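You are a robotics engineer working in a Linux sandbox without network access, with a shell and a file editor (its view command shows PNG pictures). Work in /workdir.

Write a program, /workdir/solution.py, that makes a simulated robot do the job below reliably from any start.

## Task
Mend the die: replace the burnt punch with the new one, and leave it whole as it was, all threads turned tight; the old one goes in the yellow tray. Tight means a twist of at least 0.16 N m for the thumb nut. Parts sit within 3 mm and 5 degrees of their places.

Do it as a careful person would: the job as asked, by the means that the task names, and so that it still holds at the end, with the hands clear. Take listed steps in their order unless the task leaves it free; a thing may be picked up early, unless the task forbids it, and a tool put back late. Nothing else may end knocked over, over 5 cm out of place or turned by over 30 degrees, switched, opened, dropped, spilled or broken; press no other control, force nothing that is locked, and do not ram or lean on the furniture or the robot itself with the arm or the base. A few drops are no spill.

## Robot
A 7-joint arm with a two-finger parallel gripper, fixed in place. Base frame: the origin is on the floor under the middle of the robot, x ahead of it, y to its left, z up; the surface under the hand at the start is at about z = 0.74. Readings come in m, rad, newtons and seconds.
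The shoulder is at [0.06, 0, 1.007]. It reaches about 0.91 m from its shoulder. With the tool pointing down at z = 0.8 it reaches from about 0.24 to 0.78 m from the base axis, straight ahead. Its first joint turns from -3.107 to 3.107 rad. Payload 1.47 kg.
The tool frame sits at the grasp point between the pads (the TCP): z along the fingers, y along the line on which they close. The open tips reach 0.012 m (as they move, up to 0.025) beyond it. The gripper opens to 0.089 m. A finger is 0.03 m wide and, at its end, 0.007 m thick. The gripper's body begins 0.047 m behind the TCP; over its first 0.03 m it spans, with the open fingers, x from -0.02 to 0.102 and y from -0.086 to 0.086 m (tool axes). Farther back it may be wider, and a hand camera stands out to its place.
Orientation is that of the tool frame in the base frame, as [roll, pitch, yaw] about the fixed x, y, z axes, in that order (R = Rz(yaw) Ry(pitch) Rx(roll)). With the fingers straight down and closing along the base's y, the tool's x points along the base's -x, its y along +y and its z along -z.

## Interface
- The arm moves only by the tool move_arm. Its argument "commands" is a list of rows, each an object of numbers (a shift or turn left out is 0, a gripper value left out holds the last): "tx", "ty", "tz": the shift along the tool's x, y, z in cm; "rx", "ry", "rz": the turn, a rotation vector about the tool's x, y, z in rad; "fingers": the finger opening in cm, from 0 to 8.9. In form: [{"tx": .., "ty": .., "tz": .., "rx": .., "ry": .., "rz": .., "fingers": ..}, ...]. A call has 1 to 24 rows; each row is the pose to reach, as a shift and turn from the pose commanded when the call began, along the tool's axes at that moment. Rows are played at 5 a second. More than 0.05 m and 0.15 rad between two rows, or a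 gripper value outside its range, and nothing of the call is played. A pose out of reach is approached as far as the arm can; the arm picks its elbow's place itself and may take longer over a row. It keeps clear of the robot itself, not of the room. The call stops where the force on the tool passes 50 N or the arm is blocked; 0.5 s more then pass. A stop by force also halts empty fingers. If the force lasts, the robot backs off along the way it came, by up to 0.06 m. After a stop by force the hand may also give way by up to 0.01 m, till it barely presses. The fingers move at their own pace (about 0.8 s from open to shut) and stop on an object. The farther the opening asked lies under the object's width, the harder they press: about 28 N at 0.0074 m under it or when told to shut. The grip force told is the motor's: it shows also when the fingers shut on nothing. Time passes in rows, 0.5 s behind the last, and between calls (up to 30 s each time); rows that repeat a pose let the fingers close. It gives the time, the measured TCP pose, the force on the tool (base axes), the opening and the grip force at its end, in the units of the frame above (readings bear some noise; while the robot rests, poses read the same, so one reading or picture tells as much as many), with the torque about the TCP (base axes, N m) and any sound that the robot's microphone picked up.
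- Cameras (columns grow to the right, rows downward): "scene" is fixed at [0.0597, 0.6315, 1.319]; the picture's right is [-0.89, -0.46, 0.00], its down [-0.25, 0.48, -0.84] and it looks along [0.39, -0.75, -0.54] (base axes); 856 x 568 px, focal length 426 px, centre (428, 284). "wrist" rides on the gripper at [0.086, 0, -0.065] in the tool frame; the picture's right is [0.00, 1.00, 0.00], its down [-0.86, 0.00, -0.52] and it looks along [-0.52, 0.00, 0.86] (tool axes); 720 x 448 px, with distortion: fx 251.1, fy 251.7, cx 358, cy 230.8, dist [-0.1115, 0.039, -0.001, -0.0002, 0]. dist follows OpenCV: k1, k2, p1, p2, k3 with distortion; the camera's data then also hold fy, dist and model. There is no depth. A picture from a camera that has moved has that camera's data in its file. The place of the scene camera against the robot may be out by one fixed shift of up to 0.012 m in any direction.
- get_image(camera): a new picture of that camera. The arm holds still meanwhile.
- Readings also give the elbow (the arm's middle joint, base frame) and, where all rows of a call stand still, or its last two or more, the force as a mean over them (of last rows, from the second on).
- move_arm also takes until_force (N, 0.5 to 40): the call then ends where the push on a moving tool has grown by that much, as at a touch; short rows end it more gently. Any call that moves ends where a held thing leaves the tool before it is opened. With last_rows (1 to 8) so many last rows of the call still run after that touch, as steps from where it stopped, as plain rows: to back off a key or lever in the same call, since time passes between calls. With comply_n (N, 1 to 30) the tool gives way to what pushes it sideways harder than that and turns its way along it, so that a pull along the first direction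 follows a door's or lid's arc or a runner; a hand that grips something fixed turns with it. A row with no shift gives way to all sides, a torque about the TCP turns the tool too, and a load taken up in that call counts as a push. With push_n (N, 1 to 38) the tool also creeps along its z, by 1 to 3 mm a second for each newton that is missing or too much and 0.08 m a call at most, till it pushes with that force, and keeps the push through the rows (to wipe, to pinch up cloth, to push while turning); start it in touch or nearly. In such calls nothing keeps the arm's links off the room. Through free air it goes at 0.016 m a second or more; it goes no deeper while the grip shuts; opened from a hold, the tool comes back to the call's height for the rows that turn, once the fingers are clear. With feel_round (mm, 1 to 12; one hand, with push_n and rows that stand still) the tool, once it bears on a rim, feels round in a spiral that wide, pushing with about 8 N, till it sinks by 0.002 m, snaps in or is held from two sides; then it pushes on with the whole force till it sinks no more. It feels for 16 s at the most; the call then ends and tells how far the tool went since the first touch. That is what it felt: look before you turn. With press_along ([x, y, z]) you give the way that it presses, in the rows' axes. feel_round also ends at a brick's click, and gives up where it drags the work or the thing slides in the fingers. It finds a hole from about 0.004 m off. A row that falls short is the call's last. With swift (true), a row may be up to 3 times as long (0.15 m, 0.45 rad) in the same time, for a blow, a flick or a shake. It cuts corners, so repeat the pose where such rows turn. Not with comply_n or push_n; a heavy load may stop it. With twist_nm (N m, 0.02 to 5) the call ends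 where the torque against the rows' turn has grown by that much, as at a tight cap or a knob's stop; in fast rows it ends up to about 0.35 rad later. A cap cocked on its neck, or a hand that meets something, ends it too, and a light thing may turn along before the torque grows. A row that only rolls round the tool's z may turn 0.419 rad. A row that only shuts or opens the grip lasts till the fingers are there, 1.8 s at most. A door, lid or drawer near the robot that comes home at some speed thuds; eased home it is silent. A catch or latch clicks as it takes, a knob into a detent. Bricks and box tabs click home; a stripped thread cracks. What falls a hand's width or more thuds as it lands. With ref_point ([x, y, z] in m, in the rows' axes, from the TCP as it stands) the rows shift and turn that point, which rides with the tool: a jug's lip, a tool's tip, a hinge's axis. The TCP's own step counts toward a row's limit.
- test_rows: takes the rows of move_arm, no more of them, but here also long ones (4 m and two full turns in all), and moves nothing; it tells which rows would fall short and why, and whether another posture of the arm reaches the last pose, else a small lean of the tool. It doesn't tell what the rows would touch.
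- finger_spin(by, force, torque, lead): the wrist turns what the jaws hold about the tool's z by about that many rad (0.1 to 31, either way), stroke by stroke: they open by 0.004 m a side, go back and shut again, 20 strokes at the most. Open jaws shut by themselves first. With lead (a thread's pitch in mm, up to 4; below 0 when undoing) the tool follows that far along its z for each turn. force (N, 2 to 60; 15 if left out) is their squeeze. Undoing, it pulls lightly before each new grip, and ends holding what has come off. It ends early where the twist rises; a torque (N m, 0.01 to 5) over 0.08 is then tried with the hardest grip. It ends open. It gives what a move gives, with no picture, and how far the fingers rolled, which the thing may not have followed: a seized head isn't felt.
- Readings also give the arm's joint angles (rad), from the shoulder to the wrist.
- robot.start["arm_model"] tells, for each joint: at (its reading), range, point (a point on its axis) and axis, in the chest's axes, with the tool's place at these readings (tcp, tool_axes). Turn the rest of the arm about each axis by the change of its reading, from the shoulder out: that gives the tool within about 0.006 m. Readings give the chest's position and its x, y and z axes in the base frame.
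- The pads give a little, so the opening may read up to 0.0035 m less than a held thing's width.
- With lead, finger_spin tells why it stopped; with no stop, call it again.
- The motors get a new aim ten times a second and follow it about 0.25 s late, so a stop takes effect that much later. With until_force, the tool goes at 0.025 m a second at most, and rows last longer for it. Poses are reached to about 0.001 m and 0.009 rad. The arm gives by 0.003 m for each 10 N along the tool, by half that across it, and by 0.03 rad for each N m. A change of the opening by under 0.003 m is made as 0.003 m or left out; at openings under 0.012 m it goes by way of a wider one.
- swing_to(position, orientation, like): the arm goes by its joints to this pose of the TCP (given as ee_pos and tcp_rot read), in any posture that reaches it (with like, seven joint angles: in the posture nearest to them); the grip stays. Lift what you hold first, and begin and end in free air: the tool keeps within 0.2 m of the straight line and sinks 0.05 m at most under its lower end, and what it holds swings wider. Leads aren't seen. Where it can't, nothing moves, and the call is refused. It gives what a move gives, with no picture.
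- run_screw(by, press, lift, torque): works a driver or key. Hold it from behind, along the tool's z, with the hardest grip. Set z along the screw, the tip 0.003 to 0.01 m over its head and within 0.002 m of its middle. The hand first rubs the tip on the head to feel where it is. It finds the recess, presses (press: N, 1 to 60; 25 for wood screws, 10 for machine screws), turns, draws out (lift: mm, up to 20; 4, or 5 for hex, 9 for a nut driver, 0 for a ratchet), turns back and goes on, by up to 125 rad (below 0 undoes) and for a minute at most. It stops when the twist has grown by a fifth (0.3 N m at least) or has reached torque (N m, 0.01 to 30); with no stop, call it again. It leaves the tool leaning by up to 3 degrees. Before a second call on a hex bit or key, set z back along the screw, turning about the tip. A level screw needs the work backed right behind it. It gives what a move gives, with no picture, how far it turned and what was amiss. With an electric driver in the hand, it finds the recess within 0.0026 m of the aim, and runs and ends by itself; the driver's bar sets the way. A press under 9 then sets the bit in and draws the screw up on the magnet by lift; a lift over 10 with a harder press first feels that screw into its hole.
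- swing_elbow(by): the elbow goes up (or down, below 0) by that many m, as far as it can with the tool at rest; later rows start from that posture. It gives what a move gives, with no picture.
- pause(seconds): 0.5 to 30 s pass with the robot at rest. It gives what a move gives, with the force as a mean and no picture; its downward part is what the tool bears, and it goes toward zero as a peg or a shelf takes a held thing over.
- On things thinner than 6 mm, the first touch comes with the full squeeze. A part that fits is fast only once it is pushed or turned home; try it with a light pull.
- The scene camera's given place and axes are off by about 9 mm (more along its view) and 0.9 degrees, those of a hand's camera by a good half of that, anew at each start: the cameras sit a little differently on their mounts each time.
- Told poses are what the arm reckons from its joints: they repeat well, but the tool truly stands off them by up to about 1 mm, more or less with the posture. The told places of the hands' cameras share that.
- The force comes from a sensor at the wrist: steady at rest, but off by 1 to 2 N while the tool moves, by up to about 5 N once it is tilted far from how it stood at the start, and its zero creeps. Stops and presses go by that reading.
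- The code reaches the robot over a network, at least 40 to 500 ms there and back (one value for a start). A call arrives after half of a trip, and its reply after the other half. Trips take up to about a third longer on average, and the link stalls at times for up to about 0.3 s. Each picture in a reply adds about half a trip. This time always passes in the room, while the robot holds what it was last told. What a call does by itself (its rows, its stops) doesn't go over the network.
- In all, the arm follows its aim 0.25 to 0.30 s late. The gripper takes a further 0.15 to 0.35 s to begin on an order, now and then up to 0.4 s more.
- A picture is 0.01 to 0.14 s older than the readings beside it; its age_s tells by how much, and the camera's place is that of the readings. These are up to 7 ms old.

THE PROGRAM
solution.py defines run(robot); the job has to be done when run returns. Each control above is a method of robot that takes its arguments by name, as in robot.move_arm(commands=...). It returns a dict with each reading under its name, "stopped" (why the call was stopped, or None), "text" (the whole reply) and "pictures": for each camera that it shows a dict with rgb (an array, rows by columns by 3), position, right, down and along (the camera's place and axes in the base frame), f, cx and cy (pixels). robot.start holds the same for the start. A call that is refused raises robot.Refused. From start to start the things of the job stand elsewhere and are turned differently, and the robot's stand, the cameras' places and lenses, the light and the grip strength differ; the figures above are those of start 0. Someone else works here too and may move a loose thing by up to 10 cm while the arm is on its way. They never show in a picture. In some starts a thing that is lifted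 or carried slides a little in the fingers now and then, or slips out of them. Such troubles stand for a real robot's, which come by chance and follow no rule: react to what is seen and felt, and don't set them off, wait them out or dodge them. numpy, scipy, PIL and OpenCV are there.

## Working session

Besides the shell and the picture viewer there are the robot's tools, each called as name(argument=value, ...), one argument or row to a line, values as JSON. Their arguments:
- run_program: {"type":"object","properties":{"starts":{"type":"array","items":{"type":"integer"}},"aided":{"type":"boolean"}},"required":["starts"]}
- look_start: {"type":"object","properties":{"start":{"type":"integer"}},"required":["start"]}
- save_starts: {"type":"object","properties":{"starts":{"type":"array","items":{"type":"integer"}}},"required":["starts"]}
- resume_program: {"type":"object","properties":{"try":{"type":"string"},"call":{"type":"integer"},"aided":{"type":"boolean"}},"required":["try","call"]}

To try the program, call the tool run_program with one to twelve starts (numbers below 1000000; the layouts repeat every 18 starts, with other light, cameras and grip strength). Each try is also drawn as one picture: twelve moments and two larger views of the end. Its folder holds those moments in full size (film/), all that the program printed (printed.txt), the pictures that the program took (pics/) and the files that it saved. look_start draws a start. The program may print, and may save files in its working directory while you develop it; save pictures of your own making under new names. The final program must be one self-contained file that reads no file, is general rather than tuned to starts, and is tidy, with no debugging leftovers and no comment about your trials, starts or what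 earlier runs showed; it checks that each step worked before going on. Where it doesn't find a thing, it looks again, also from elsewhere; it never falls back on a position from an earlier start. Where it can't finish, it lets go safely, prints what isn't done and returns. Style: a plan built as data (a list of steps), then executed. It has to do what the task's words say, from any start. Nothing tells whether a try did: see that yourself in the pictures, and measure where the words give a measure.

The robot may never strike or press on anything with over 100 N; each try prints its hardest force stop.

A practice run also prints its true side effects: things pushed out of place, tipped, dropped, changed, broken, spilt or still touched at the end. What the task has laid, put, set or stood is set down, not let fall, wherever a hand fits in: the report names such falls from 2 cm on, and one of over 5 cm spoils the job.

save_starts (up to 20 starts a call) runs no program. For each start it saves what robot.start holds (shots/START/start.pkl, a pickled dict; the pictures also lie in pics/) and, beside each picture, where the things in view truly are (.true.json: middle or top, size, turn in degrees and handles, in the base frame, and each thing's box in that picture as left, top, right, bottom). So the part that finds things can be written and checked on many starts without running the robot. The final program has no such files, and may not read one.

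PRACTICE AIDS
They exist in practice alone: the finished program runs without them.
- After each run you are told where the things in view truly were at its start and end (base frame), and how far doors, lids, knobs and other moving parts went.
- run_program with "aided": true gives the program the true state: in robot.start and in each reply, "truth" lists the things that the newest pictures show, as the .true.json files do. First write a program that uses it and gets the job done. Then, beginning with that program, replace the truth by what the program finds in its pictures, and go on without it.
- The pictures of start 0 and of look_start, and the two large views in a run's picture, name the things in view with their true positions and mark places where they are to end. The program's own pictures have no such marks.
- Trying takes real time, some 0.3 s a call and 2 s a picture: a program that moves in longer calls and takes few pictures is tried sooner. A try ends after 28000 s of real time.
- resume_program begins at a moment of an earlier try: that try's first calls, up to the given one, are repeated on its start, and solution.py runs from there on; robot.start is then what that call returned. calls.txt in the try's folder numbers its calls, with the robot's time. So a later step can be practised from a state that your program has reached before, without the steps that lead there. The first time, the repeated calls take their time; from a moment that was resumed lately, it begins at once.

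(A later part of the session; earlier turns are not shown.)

View /workdir/v/p.png

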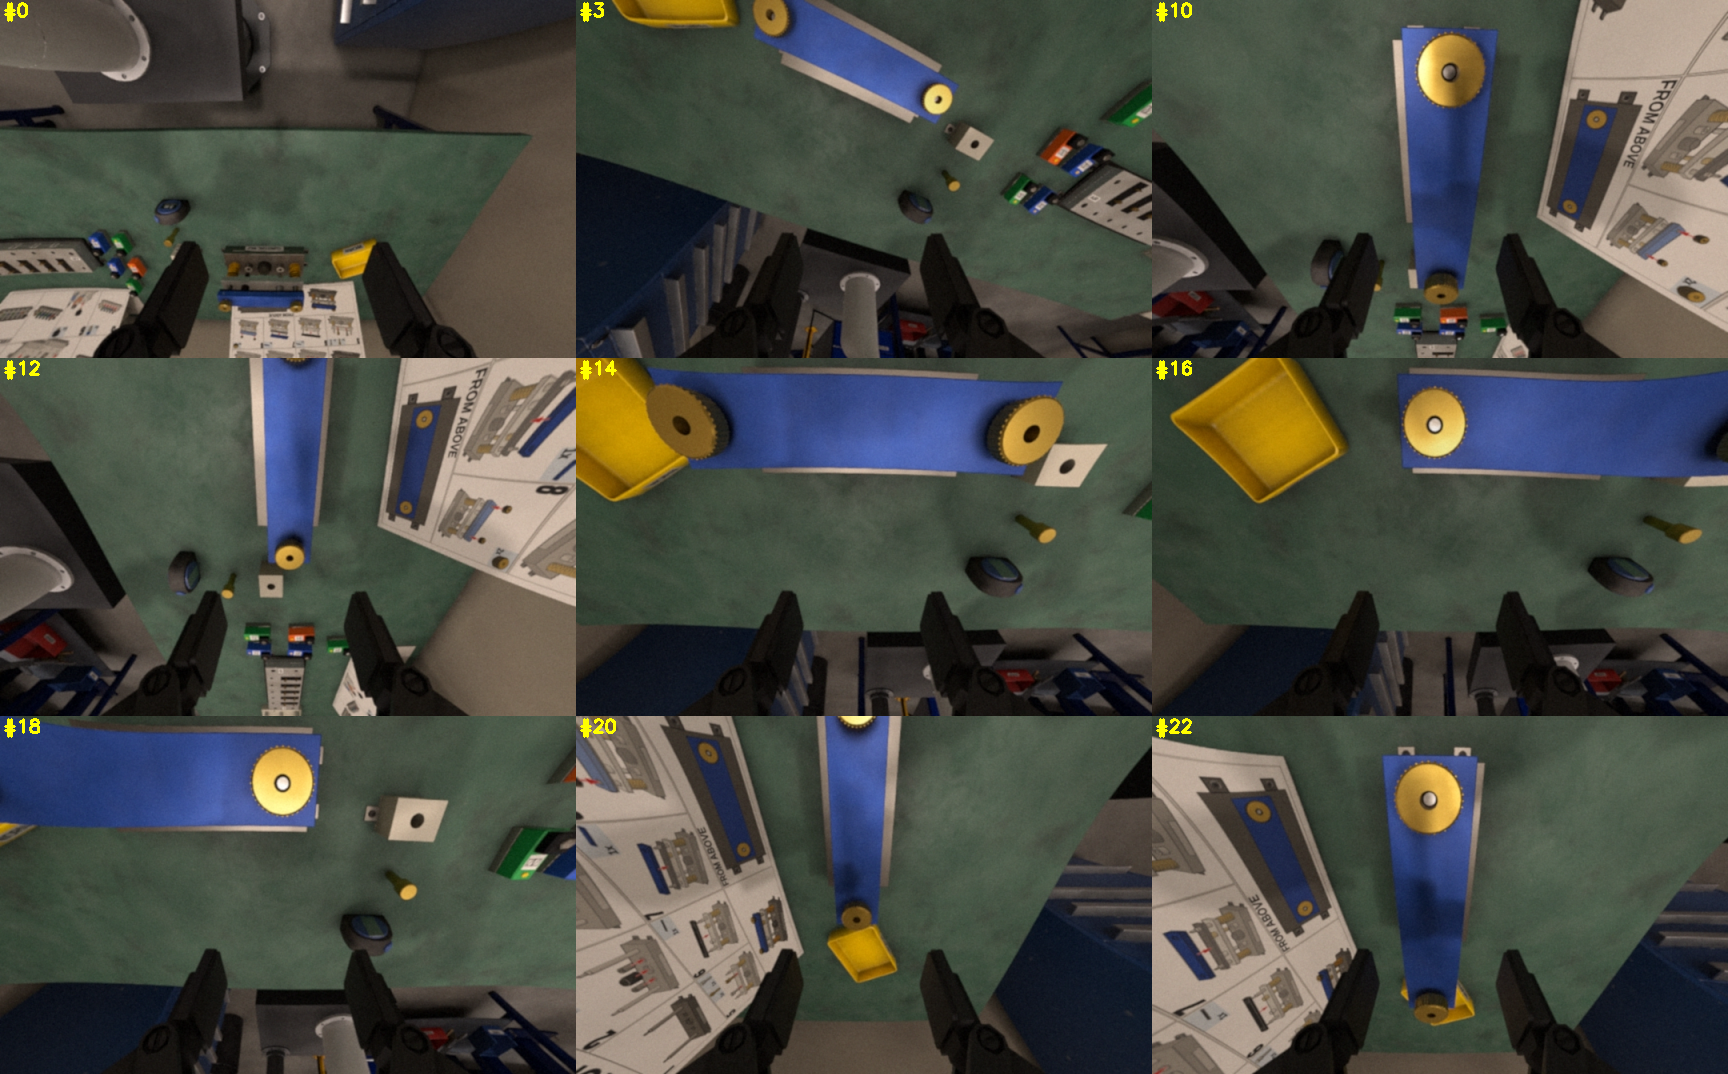

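```bash
cd /workdir/dev; wc -l src/*; cat build.sh; cat hook.py; cat src/1_head.py src/2_geom.py src/3_arm.py
```

```text
   68 src/1_head.py
  116 src/2_geom.py
  105 src/3_arm.py
  188 src/4_vision.py
  517 src/5_job.py
  994 total
#!/bin/bash
cd /workdir; cat dev/src/*.py > solution.py; [ -n "$1" ] && echo "$1" >> solution.py; cat dev/hook.py >> solution.py; python -m py_compile solution.py && wc -l solution.py


# ======== development hook (not part of the final program)
import pickle as _pickle, time as _time
_LOG = []
_NOTES = open('notes.txt', 'w')
np.set_printoptions(linewidth=250, suppress=True)
_STATE = {'t': 0.0}
def note(*a):
    print('[%4.0f #%d]' % (_STATE['t'], len(_LOG)), *a, file=_NOTES, flush=True)
class _Spy:
    def __init__(self, robot):
        self._r = robot; self.start = robot.start; self.Refused = robot.Refused
        self._keep('start', {}, robot.start)
    def _keep(self, name, kw, r):
        k = {a: b for a, b in r.items() if a != 'pictures'}
        k['pictures'] = {c: {a: (b if a != 'rgb' else cv2.imencode('.png', b)[1]) for a, b in p.items()} for c, p in (r.get('pictures') or {}).items() if c == 'wrist'}
        _LOG.append((name, kw, k))
        _STATE['t'] = r.get('time', _STATE['t'])
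        if r.get('stopped') and not any(w in str(r['stopped']) for w in ('grew', 'grown', 'as was asked')): note('STOP', r['stopped'])
    def __getattr__(self, name):
        f = getattr(self._r, name)
        def call(**kw):
            r = f(**kw); self._keep(name, kw, r); return r
        return call
_run = run
def run(robot):
    t = _time.time()
    try:
        _run(_Spy(robot))
    finally:
        _pickle.dump(_LOG, open('log.pkl', 'wb'))
        note('real time %.0f' % (_time.time() - t))
"""Mend the clinch die: its burnt punch goes into the yellow tray and the new one takes its place.

The job is the list PLAN at the end of this file. Things are found with the hand camera, which is
first calibrated on the die's two thumb nuts. Lengths are in m, angles in rad, forces in N.
"""
from dataclasses import dataclass

import cv2
import numpy as np
from scipy.optimize import least_squares
from scipy.spatial.transform import Rotation


# ---------------------------------------------------------------- the things and the robot

@dataclass(frozen=True)
class Part:
    """A loose thing. Its frame stands at the middle of its foot, x along its length, z up."""
    name: str
    colour: str
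    length: float
    width: float
    height: float
    grip: float = 0.0       # height of the TCP over the foot when the part is taken
    holes: tuple = ()       # (x, radius) of each hole in the top face
    chamfer: float = 0.0

    @property
    def round(self):
        return self.length == self.width


POST = 0.088                # from the die's middle to each guide post with its stud
SOCKET = 0.046              # from the die's middle to each punch
POST_HOLES = ((-POST, 0.0085), (POST, 0.0085))
NUT = Part('thumb nut', 'gold', 0.032, 0.032, 0.018, 0.027, ((0.0, 0.004),), 0.0009)
PLATE = Part('top plate', 'blue', 0.216, 0.048, 0.014, 0.0245, POST_HOLES)
BAR = Part('backing bar', 'black', 0.216, 0.032, 0.010, 0.0265, POST_HOLES)
NEW_PUNCH = Part('new punch', 'gold', 0.022, 0.022, 0.058, 0.068, (), 0.0004)
OLD_PUNCH = Part('burnt punch', 'black', 0.022, 0.022, 0.058, 0.068, (), 0.0004)
TRAY = Part('yellow tray', 'gold', 0.140, 0.100, 0.035)
SHANK_RADIUS, SHANK_LENGTH = 0.006, 0.040
TRAY_FLOOR = 0.004

# Heights in the die, over the bench: the foot of each part when it is home, and two faces.
HOME = {NEW_PUNCH: 0.059, OLD_PUNCH: 0.059, BAR: 0.117, PLATE: 0.127, NUT: 0.142}
PUNCH_PLATE_TOP, STUD_TOP, DIE_TOP = 0.099, 0.1495, 0.160
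THREAD_LEAD = 0.00125 / (2 * np.pi)     # m per rad
TIGHT = 0.28                            # N m, well over the 0.16 that is asked for

BENCH = 0.74                # roughly; the true height is felt
SHOULDER = np.array([0.06, 0.0, 1.007])
WRIST_BACK, WRIST_ASIDE = 0.2469, 0.076     # the wrist's joint, seen from the TCP
SPAN = 0.640                # shoulder to wrist, with the elbow not quite straight
MAX_ROLL = 2.65             # of the last joint, either way
CAMERA_OUT = 0.086          # along the tool's x
FINGER_TIP, FINGER_HALF = 0.025, 0.015
PAD_DEPTH = 0.018           # from the TCP to where the pads bear on a part


class Trouble(Exception):
    """A step has not worked."""


class Slipped(Trouble):
    """The held part is no longer in the fingers."""


# ---------------------------------------------------------------- poses (4 x 4 matrices)

def moved(x=0.0, y=0.0, z=0.0):
    pose = np.eye(4)
    pose[:3, 3] = x, y, z
    return pose


def turned(x=0.0, y=0.0, z=0.0):
    pose = np.eye(4)
    pose[:3, :3] = cv2.Rodrigues(np.array([x, y, z], float))[0]
    return pose


def rotvec(pose):
    return Rotation.from_matrix(pose[:3, :3]).as_rotvec()


def inverse(pose):
    return np.linalg.inv(pose)


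def carry(pose, points):
    """Points of the pose's own frame, in the outer frame."""
    return np.asarray(points, float) @ pose[:3, :3].T + pose[:3, 3]


def place_of(pose):
    return pose[:3, 3].copy()


def upright(place, yaw=0.0):
    return moved(*place) @ turned(z=yaw)


def pointing_down(place, yaw, pitch=0.0):
    """A tool pose. A positive pitch swings the fingers toward the camera's side."""
    return upright(place, yaw) @ turned(x=np.pi) @ turned(y=pitch)


def leaned(pose, lean):
    """The pose, turned about its own origin by a rotation vector in base axes."""
    result = turned(*lean) @ pose
    result[:3, 3] = pose[:3, 3]
    return result


def at_height(pose, z):
    return moved(z=z - pose[2, 3]) @ pose


def heading(pose):
    return np.arctan2(pose[1, 0], pose[0, 0])


def distance(a, b):
    """Between two poses, seen from above."""
    return np.linalg.norm(a[:2, 3] - b[:2, 3])


def wrap(angle):
    return (angle + np.pi) % (2 * np.pi) - np.pi


def bearing(place):
    """The direction in which a place lies from the shoulder."""
    return np.arctan2(place[1] - SHOULDER[1], place[0] - SHOULDER[0])


def radius(place):
    return np.hypot(place[..., 0] - SHOULDER[0], place[..., 1] - SHOULDER[1])


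def yaw_and_lean(tool):
    """Splits a tool pose into a yaw and a lean from straight down."""
    axis = np.cross([0, 0, -1], tool[:3, 2])
    size = np.linalg.norm(axis)
    lean = axis * np.arctan2(size, -tool[2, 2]) / max(size, 1e-9)
    return heading(leaned(tool, -lean)), lean


def roll_of(tool):
    """The angle of the last joint at a tool pose."""
    return wrap(bearing(tool[:3, 3]) - yaw_and_lean(tool)[0])


def span(tool):
    """How far the arm has to stretch for a tool pose."""
    axis = tool[:3, 2]
    wrist = tool[:3, 3] - WRIST_BACK * axis - SHOULDER
    along = wrist @ axis
    return np.hypot(along, np.linalg.norm(wrist - along * axis) - WRIST_ASIDE)


def within_reach(tool):
    """The tool pose, leaning outward as far as the arm needs it."""
    way = bearing(tool[:3, 3])
    for _ in range(200):
        if span(tool) <= SPAN:
            return tool
        tool = leaned(tool, 0.004 * np.array([np.sin(way), -np.cos(way), 0]))
    raise Trouble('a place is out of reach')


def finger_tip(opening):
    """How far the tips stand out beyond the TCP; the fingers swing on links."""
    return np.sqrt(0.055 ** 2 - (opening / 2 - 0.009) ** 2) - 0.030


def grasp(part, yaw, pitch=0.0):
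    """The tool's pose on a part, in the part's frame; a pitch does not bring the tips lower."""
    tool = pointing_down((0, 0, part.grip - PAD_DEPTH), yaw, pitch) @ moved(z=-PAD_DEPTH)
    tips = tool[2, 3] - FINGER_TIP * np.cos(pitch) - FINGER_HALF * abs(np.sin(pitch))
    return moved(z=max(0.0, part.grip - FINGER_TIP - 0.001 - tips)) @ tool


# ---------------------------------------------------------------- the arm

class Arm:
    """Moves the tool to poses of the base frame; `aim` is the pose that was last commanded."""

    def __init__(self, robot):
        self.robot = robot
        self.held = None
        self.read(robot.start)
        self.aim = self.pose

    def read(self, reply):
        self.pose = moved(*reply['ee_pos'])
        self.pose[:3, :3] = Rotation.from_euler('xyz', reply['tcp_rot']).as_matrix()
        self.opening = reply['opening']
        self.joints = reply['joint angles']
        self.force = np.array(reply['ft_force'])
        self.twist = np.dot(reply['wrist_torque'], -self.pose[:3, 2])

    def play(self, steps, fingers=None, **options):
        """Plays rows of (shift, turn) in tool axes. Tells whether the call was stopped."""
        rows = [dict(zip(('tx', 'ty', 'tz', 'rx', 'ry', 'rz'), map(float, [*(100 * shift), *turn])))
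                for shift, turn in steps]
        if fingers is not None:
            rows = [dict(row, fingers=100 * fingers) for row in rows]
        reply = self.robot.move_arm(commands=rows, **options)
        self.read(reply)
        return bool(reply['stopped'])

    def check_hold(self):
        if self.held and self.opening < self.held.width - 0.006:
            raise Slipped(f'the {self.held.name} slipped out of the fingers')

    def follow(self, poses, fingers=None, **options):
        """Goes through the poses, one to a row. Tells whether it was stopped on the way."""
        for first in range(0, len(poses), 20):
            stretch, start = poses[first:first + 20], self.aim
            steps = [inverse(start) @ pose for pose in stretch]
            stopped = self.play([(step[:3, 3], rotvec(step)) for step in steps], fingers, **options)
            self.aim = stretch[-1]
            if stopped or np.linalg.norm(place_of(self.pose) - place_of(self.aim)) > 0.01:
                self.aim = self.stopping_place(start, stretch[-1])
                self.check_hold()
                return True
            self.check_hold()
        return False

    def stopping_place(self, start, end):
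        """What stays commanded after a stop: on a straight line, the point that the tool reached."""
        way = place_of(end) - place_of(start)
        share = way @ (place_of(self.pose) - place_of(start)) / max(way @ way, 1e-12)
        pose = moved(*(share * way)) @ start
        off = inverse(pose) @ self.pose
        straight = np.linalg.norm(off[:3, 3]) < 0.003 and np.linalg.norm(rotvec(off)) < 0.02
        return pose if straight else self.pose

    def route(self, goal, step):
        """Poses from the aim to the goal, eased at both ends, turning the way the last joint can."""
        (yaw, lean), (_, last_lean) = yaw_and_lean(self.aim), yaw_and_lean(goal)
        here, there = place_of(self.aim), place_of(goal)
        roll = self.joints[6] + wrap(roll_of(self.aim) - self.joints[6])
        turn = bearing(there) - bearing(here) - (roll_of(goal) - roll)
        count = 2 + int(max(np.linalg.norm(there - here) / step, abs(turn) / 0.13))
        while True:
            speed = np.minimum(np.minimum(np.arange(1, count + 1), np.arange(count, 0, -1)), 3)
            poses = [within_reach(leaned(pointing_down(here + t * (there - here), yaw + t * turn),
                                         lean + t * (last_lean - lean)))
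                     for t in np.cumsum(speed) / speed.sum()]
            steps = [inverse(a) @ b for a, b in zip([self.aim] + poses, poses)]
            if all(np.linalg.norm(s[:3, 3]) <= step and np.linalg.norm(rotvec(s)) <= 0.13 for s in steps):
                return poses
            count += 1 + count // 10

    def go(self, goal, fingers=None, step=0.045):
        """A move through free air. The reading at its end corrects the reckoning of the aim."""
        poses = self.route(goal, step)
        if self.follow(poses + poses[-1:], fingers):
            raise Trouble('the arm was stopped on its way')
        off = inverse(self.aim) @ self.pose
        self.aim = self.aim @ moved(*(0.5 * off[:3, 3])) @ turned(*(0.2 * rotvec(off)))

    def creep(self, z, force, step=0.002):
        """Straight up or down to a height. Tells whether it met a resistance of `force` before."""
        heights = np.linspace(self.aim[2, 3], z, 2 + int(abs(z - self.aim[2, 3]) / step))[1:]
        return self.follow([at_height(self.aim, height) for height in heights], until_force=force)

    def roll(self, angle, place, rate=0.41, **options):
        """Rolls about the tool's z (clockwise from above) while the TCP goes to a place close by."""
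        shift = carry(inverse(self.aim), place)
        count = 1 + int(abs(angle) / rate)
        stopped = self.play([(t * shift, (0, 0, t * angle)) for t in np.arange(1, count + 1) / count],
                            **options)
        self.aim = self.pose if stopped else self.aim @ moved(*shift) @ turned(z=angle)
        return stopped

    def fingers(self, opening):
        self.play([(np.zeros(3), np.zeros(3))] * 2, opening)

    def raise_elbow(self):
        try:
            self.read(self.robot.swing_elbow(by=0.15))
        except self.robot.Refused:
            pass
```

```bash
cd /workdir/dev; cat src/4_vision.py; cat lib.py
```

```text
# ---------------------------------------------------------------- the hand camera

def ramp(value, low, high):
    return np.clip((value - low) / (high - low), 0, 1).astype(np.float32)


def told_camera(picture):
    pose = moved(*picture['position'])
    axes = np.column_stack([picture['right'], picture['down'], picture['along']])
    pose[:3, :3] = Rotation.from_matrix(axes).as_matrix()
    return pose


def grid(middle, reach, cell):
    """The (x, y) of the cells of a square map round a place."""
    steps = cell * np.arange(-int(reach / cell), int(reach / cell) + 1)
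    return np.stack(np.meshgrid(middle[0] + steps, middle[1] + steps), -1)


class View:
    """A picture, with the camera's pose, the tool's pose and maps of its colours."""

    def __init__(self, picture, told_mount, mount, opening):
        self.tool = told_camera(picture) @ inverse(told_mount)
        self.mount, self.opening = mount, opening
        self.focal = np.array([picture['f'], picture.get('fy', picture['f'])])
        self.centre = np.array([picture['cx'], picture['cy']])
        self.dist = picture.get('dist', np.zeros(5))
        rgb = np.asarray(picture['rgb'], np.float32)
        r, g, b = cv2.split(cv2.GaussianBlur(rgb, (0, 0), 0.7))
        self.brightness = (r + g + b) / 3
        # Images in which a part of that colour is brighter than what lies round it.
        self.contrast = {'gold': r - b, 'blue': b - r, 'black': 1.5 * r - 2.5 * g}
        r, g, b = cv2.split(cv2.GaussianBlur(rgb, (0, 0), 1.0) + 3)
        # How surely each pixel has that colour.
        self.colour = {
            'gold': ramp((r - b) / r, 0.36, 0.5) * ramp(r - b, 12, 20),
            'blue': ramp((b - np.maximum(r, g)) / b, 0.15, 0.3),
            'green': ramp((g - np.maximum(r, b)) / g, 0.0, 0.06) * ramp(g - r, 55, 45),
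            'black': (ramp((g - r) / g, 0.07, 0.01) * ramp(g, 125, 100)
                      * ramp(np.abs(r - b) / np.maximum(r, b), 0.48, 0.34))}

    @property
    def camera(self):
        return self.tool @ self.mount

    def project(self, points):
        local = carry(inverse(self.camera), points)
        x, y = np.moveaxis(local[..., :2] / np.maximum(local[..., 2:], 1e-3), -1, 0)
        k1, k2, p1, p2, k3 = self.dist
        rr = np.minimum(x * x + y * y, 9)
        radial = 1 + rr * (k1 + rr * (k2 + rr * k3))
        bent = np.stack([x * radial + 2 * p1 * x * y + p2 * (rr + 2 * x * x),
                         y * radial + 2 * p2 * x * y + p1 * (rr + 2 * y * y)], -1)
        return bent * self.focal + self.centre

    def shows(self, points):
        """Which points are in the picture and not hidden by the hand."""
        pixels = self.project(points)
        free = np.all((pixels > 3) & (pixels < np.array(self.brightness.shape[::-1]) - 4), -1)
        eye = place_of(self.mount)
        ray = carry(inverse(self.tool), points) - eye
        free &= ray[..., 0] > -2.2 * ray[..., 2]
        for x in (-FINGER_HALF, 0, FINGER_HALF):
            share = (x - eye[0]) / np.minimum(ray[..., 0], -1e-6)
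            aside = np.abs(eye[1] + share * ray[..., 1]) - self.opening / 2
            back = finger_tip(self.opening) + 0.001 - (eye[2] + share * ray[..., 2])
            free &= ~((share < 1) & (back > 0) & (aside > -0.001) & (aside < 0.012 + 0.3 * back))
        return free

    @staticmethod
    def pick(image, pixels):
        pixels = np.clip(pixels, -9, 9999).astype(np.float32)
        return cv2.remap(image, pixels[..., 0], pixels[..., 1], cv2.INTER_LINEAR)

    def map(self, image, cells, z):
        """The image as it falls on map cells at a height; 0 where they can't be seen."""
        points = np.dstack([cells, np.full(cells.shape[:2], z)])
        return self.pick(image, self.project(points)) * self.shows(points)


def footprint(part, yaw, cell):
    """A small map of the distance from the part's outline, negative inside."""
    x, y = np.moveaxis(grid((0, 0), np.hypot(part.length, part.width) / 2 + 0.015, cell), -1, 0)
    if part.round:
        return np.hypot(x, y) - part.width / 2
    along, across = x * np.cos(yaw) + y * np.sin(yaw), y * np.cos(yaw) - x * np.sin(yaw)
    return np.maximum(np.abs(along) - part.length / 2, np.abs(across) - part.width / 2)


def spot(view, part, foot, middle, reach, least=0.5):
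    """Poses near a place where the view has a patch of the part's colour and shape, best first."""
    cell = 0.0015 if part.round else max(0.003, reach / 100)
    cells = grid(middle, reach + part.length / 2 + 0.015, cell)
    colour = view.map(view.colour[part.colour], cells, foot + part.height)
    yaws = [0.0] if part.round else np.arange(0, np.pi, np.pi / 45)
    scores = []
    for yaw in yaws:
        gap = footprint(part, yaw, cell)
        inside, around = gap < -0.002, (gap > 0.002) & (gap < 0.012)
        kernel = (inside / inside.sum() - around / around.sum()).astype(np.float32)
        scores.append(cv2.filter2D(colour, -1, kernel, borderType=cv2.BORDER_CONSTANT))
    score, best_yaw = np.max(scores, 0), np.argmax(scores, 0)
    score[np.linalg.norm(cells - middle[:2], axis=-1) > reach] = 0
    found = []
    while score.max() > least and len(found) < 10:
        peak = np.unravel_index(score.argmax(), score.shape)
        found.append(upright((*cells[peak], foot), yaws[best_yaw[peak]]))
        score[np.linalg.norm(cells - cells[peak], axis=-1) < 0.7 * part.length] = 0
    return found


def ring(x, z, size, count):
    """Points of a level circle and their outward directions."""
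    angles = np.arange(count) * 2 * np.pi / count
    outward = np.column_stack([np.cos(angles), np.sin(angles), np.zeros(count)])
    return np.array([x, 0, z]) + size * outward, outward


def outline(part, eye):
    """The edges that a camera at `eye` (in the part's frame) sees sharply: points and directions."""
    if part.round:
        points, outward = ring(0, part.height, part.width / 2 - part.chamfer, 48)
        sight = (eye - points) / np.linalg.norm(eye - points, axis=1, keepdims=True)
        sharp = np.sum(sight * outward, 1) < 0.25      # the chamfer glints on the near side
        edges = [(points[sharp], outward[sharp])]
    else:
        edges = []
        for side in (-1, 1):
            edges.append(([(x, side * part.width / 2, part.height)
                           for x in np.linspace(-0.47, 0.47, 30) * part.length], [(0, side, 0)] * 30))
            edges.append(([(side * part.length / 2, y, part.height)
                           for y in np.linspace(-0.4, 0.4, 12) * part.width], [(side, 0, 0)] * 12))
    for x, size in part.holes:
        points, outward = ring(x, part.height, size, 32 if part.round else 16)
        edges.append((points, -outward))
    return np.vstack([edge[0] for edge in edges]), np.vstack([edge[1] for edge in edges])


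def find_edges(view, image, points, outward, reach):
    """Where the image falls off most steeply near each point: pixel, direction, scale, clearness."""
    pixels = view.project(points)
    along = view.project(points + 1e-4 * np.cross([0, 0, 1], outward)) - pixels
    across = (view.project(points + 1e-4 * outward) - pixels) / 1e-4
    normal = along[:, ::-1] * [1, -1] / np.linalg.norm(along, axis=1, keepdims=True)
    scale = np.sum(normal * across, 1)
    normal, scale = normal * np.sign(scale)[:, None], np.abs(scale)
    window = np.maximum(reach * scale, 2.0)
    steps = np.arange(-int(window.max()) - 2, int(window.max()) + 2.1, 0.5)
    profile = view.pick(image, pixels[:, None] + steps[:, None] * normal[:, None])
    fall, steps = profile[:, :-4] - profile[:, 4:], steps[2:-2]
    best = np.argmax(np.where(np.abs(steps) <= window[:, None], fall, -np.inf)[:, 1:-1], 1) + 1
    before, peak, after = (fall[np.arange(len(best)), best + k] for k in (-1, 0, 1))
    offset = steps[best] + 0.5 * np.clip(0.5 * (after - before) / np.maximum(2 * peak - before - after, 1e-6), -1, 1)
    return pixels + offset[:, None] * normal, normal, scale, peak > 6


def fit(view, part, guess, free, reach=0.004):
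    """Lays the part's outline on the picture's edges. `free` names what may change: x, y, z, pitch
    and yaw in the part's own frame. Gives the pose and the share of the outline that was met."""
    axes = [('x', 'y', 'z', 'roll', 'pitch', 'yaw').index(name) for name in free.split()]
    top = moved(z=part.height)

    def pose_for(values):
        change = np.zeros(6)
        change[axes] = values
        return guess @ top @ moved(*(change[:3] / 1000)) @ turned(*(change[3:] / 100)) @ inverse(top)

    values = np.zeros(len(axes))
    for window in (reach, reach / 2, reach / 4, reach / 4):
        pose = pose_for(values)
        points, outward = outline(part, carry(inverse(pose), place_of(view.camera)))
        shown = view.shows(carry(pose, points))
        if shown.sum() < 12:
            return guess, 0.0
        points, outward = points[shown], outward[shown]
        edge, normal, scale, clear = find_edges(view, view.contrast[part.colour], carry(pose, points),
                                                outward @ pose[:3, :3].T, window)

        def misses(values):
            return np.sum((view.project(carry(pose_for(values), points)) - edge) * normal, 1)

        values = least_squares(lambda v: np.append(misses(v) * clear, 0.02 * v), values,
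                               loss='cauchy', f_scale=max(0.5, 0.3 * window * np.median(scale))).x
    met = clear & (np.abs(misses(values)) < np.maximum(0.8, 0.0006 * scale))
    return pose_for(values), met.mean()


import glob,os,sys,json,pickle,numpy as np,cv2
np.set_printoptions(precision=4,suppress=True,linewidth=200)
def load():
    ns={'__name__':'sol'}; import types; m=types.ModuleType('sol'); sys.modules['sol']=m
    src=''.join(open(f).read() for f in sorted(glob.glob('/workdir/dev/src/*.py')))
    open('/tmp/sol_all.py','w').write(src)
    exec(compile(src,'/tmp/sol_all.py','exec'),m.__dict__); return m
S=load()
def tool_of(r):
    T=S.moved(*r['ee_pos']); T[:3,:3]=S.Rotation.from_euler('xyz',r['tcp_rot']).as_matrix(); return T
def start(s): return pickle.load(open(f'/workdir/shots/{s}/start.pkl','rb'))
def told_mount(st): return S.inverse(tool_of(st))@S.told_camera(st['pictures']['wrist'])
def things(s):
    th={}
    for cam in ('scene','wrist'):
        for t in json.load(open(f'/workdir/shots/{s}/pics/000_{cam}.true.json'))['things']:
            if 'centre' in t: th.setdefault(t['name'],t)
    return th
import re
class Run:
    def __init__(s,name):
        s.dir=glob.glob(f'/workdir/runs/{name}*')[0] if not os.path.isdir(f'/workdir/runs/{name}') else f'/workdir/runs/{name}'
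        s.log=pickle.load(open(s.dir+'/log.pkl','rb')); s.txt=open(s.dir+('/notes.txt' if os.path.exists(s.dir+'/notes.txt') else '/printed.txt')).read()
        st=s.log[0][2]; s.told=S.inverse(tool_of(st))@S.told_camera(st['pictures']['wrist']) if st['pictures'] else None
        m=re.search(r'calib \[([^\]]*)\]',s.txt); s.mount=s.told
        if m:
            x=np.array(m.group(1).split(),float)/1000; s.mount=s.told@S.moved(*x[:3])@S.turned(*x[3:6])
            s.nuts=np.array(eval(re.search(r'(\[\[.*\]\]) gap',s.txt).group(1))); s.bench=s.nuts[0,2]-0.16
        s.pics=[i for i,l in enumerate(s.log) if l[2]['pictures']]
    def reading(s,i):
        while 'opening' not in s.log[i][2]: i-=1
        return s.log[i][2]
    def picture(s,i):
        p=dict(s.log[i][2]['pictures']['wrist']); p['rgb']=cv2.imdecode(p['rgb'],1); return p
    def bgr(s,i): return s.picture(i)['rgb'][:,:,::-1].copy()
    def view(s,i): return S.View(s.picture(i),s.told,s.mount,s.reading(i)['opening'])
    def truth(s,i,name): return [t for t in s.log[i][2].get('truth',[]) if t['name']==name and 'centre' in t]
def overlay(run,i,part,pose,size=50,scale=5):
    v=run.view(i); im=run.bgr(i); c=v.project(S.carry(pose,(0,0,part.height))).astype(int)
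    x0,y0=c[0]-size,c[1]-size; im=cv2.copyMakeBorder(im,200,200,200,200,0)[y0+200:y0+200+2*size,x0+200:x0+200+2*size]
    im=cv2.resize(im,None,fx=scale,fy=scale,interpolation=cv2.INTER_CUBIC)
    pts,_=S.outline(part,S.carry(S.inverse(pose),S.place_of(v.camera)))[:2]
    for p in v.project(S.carry(pose,pts)): cv2.circle(im,tuple(np.rint((p-[x0,y0]+.5)*scale-.5).astype(int)),1,(0,0,255),-1)
    cv2.putText(im,'%s #%d'%(run.dir.split('/')[-1],i),(3,14),0,0.45,(0,255,255)); return im
def sheet(ims,cols,out):
    h=max(i.shape[0] for i in ims); w=max(i.shape[1] for i in ims)
    ims=[cv2.copyMakeBorder(i,0,h-i.shape[0],0,w-i.shape[1],0) for i in ims]
    while len(ims)%cols: ims.append(ims[0]*0)
    cv2.imwrite('/workdir/v/'+out,np.vstack([np.hstack(ims[i:i+cols]) for i in range(0,len(ims),cols)]))
def pics(run,idx,cols=3,scale=0.8,out='p.png'):
    ims=[]
    for i in idx:
        im=cv2.resize(run.bgr(i),None,fx=scale,fy=scale,interpolation=cv2.INTER_AREA); cv2.putText(im,'#%d'%i,(3,16),0,0.6,(0,255,255),2); ims.append(im)
    sheet(ims,cols,out)
def calls(r,a,b,text=False):
    for i in range(a,min(b,len(r.log))):
        n,kw,k=r.log[i]
        if n=='get_image': print(i,'pic'); continue
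        rows=kw.get('commands',[]); last=rows[-1] if rows else {}
        print(i,n,len(rows),'last',np.round([last.get(x,0) for x in('tx','ty','tz','rx','ry','rz')],2),{a:b for a,b in kw.items() if a!='commands'},'t',k['time'],k['ee_pos'],k['tcp_rot'],'F',k['ft_force'],'op',k['opening'],k['joint angles'],(k['stopped'] or '')[:60])
        if text: print('      ',' | '.join(l for l in k['text'].split('\n') if not l.startswith(('chest','elbow','time','ee_pos','tcp_rot','ft_f','wrist_t','opening','finger_f','joint a'))))
```

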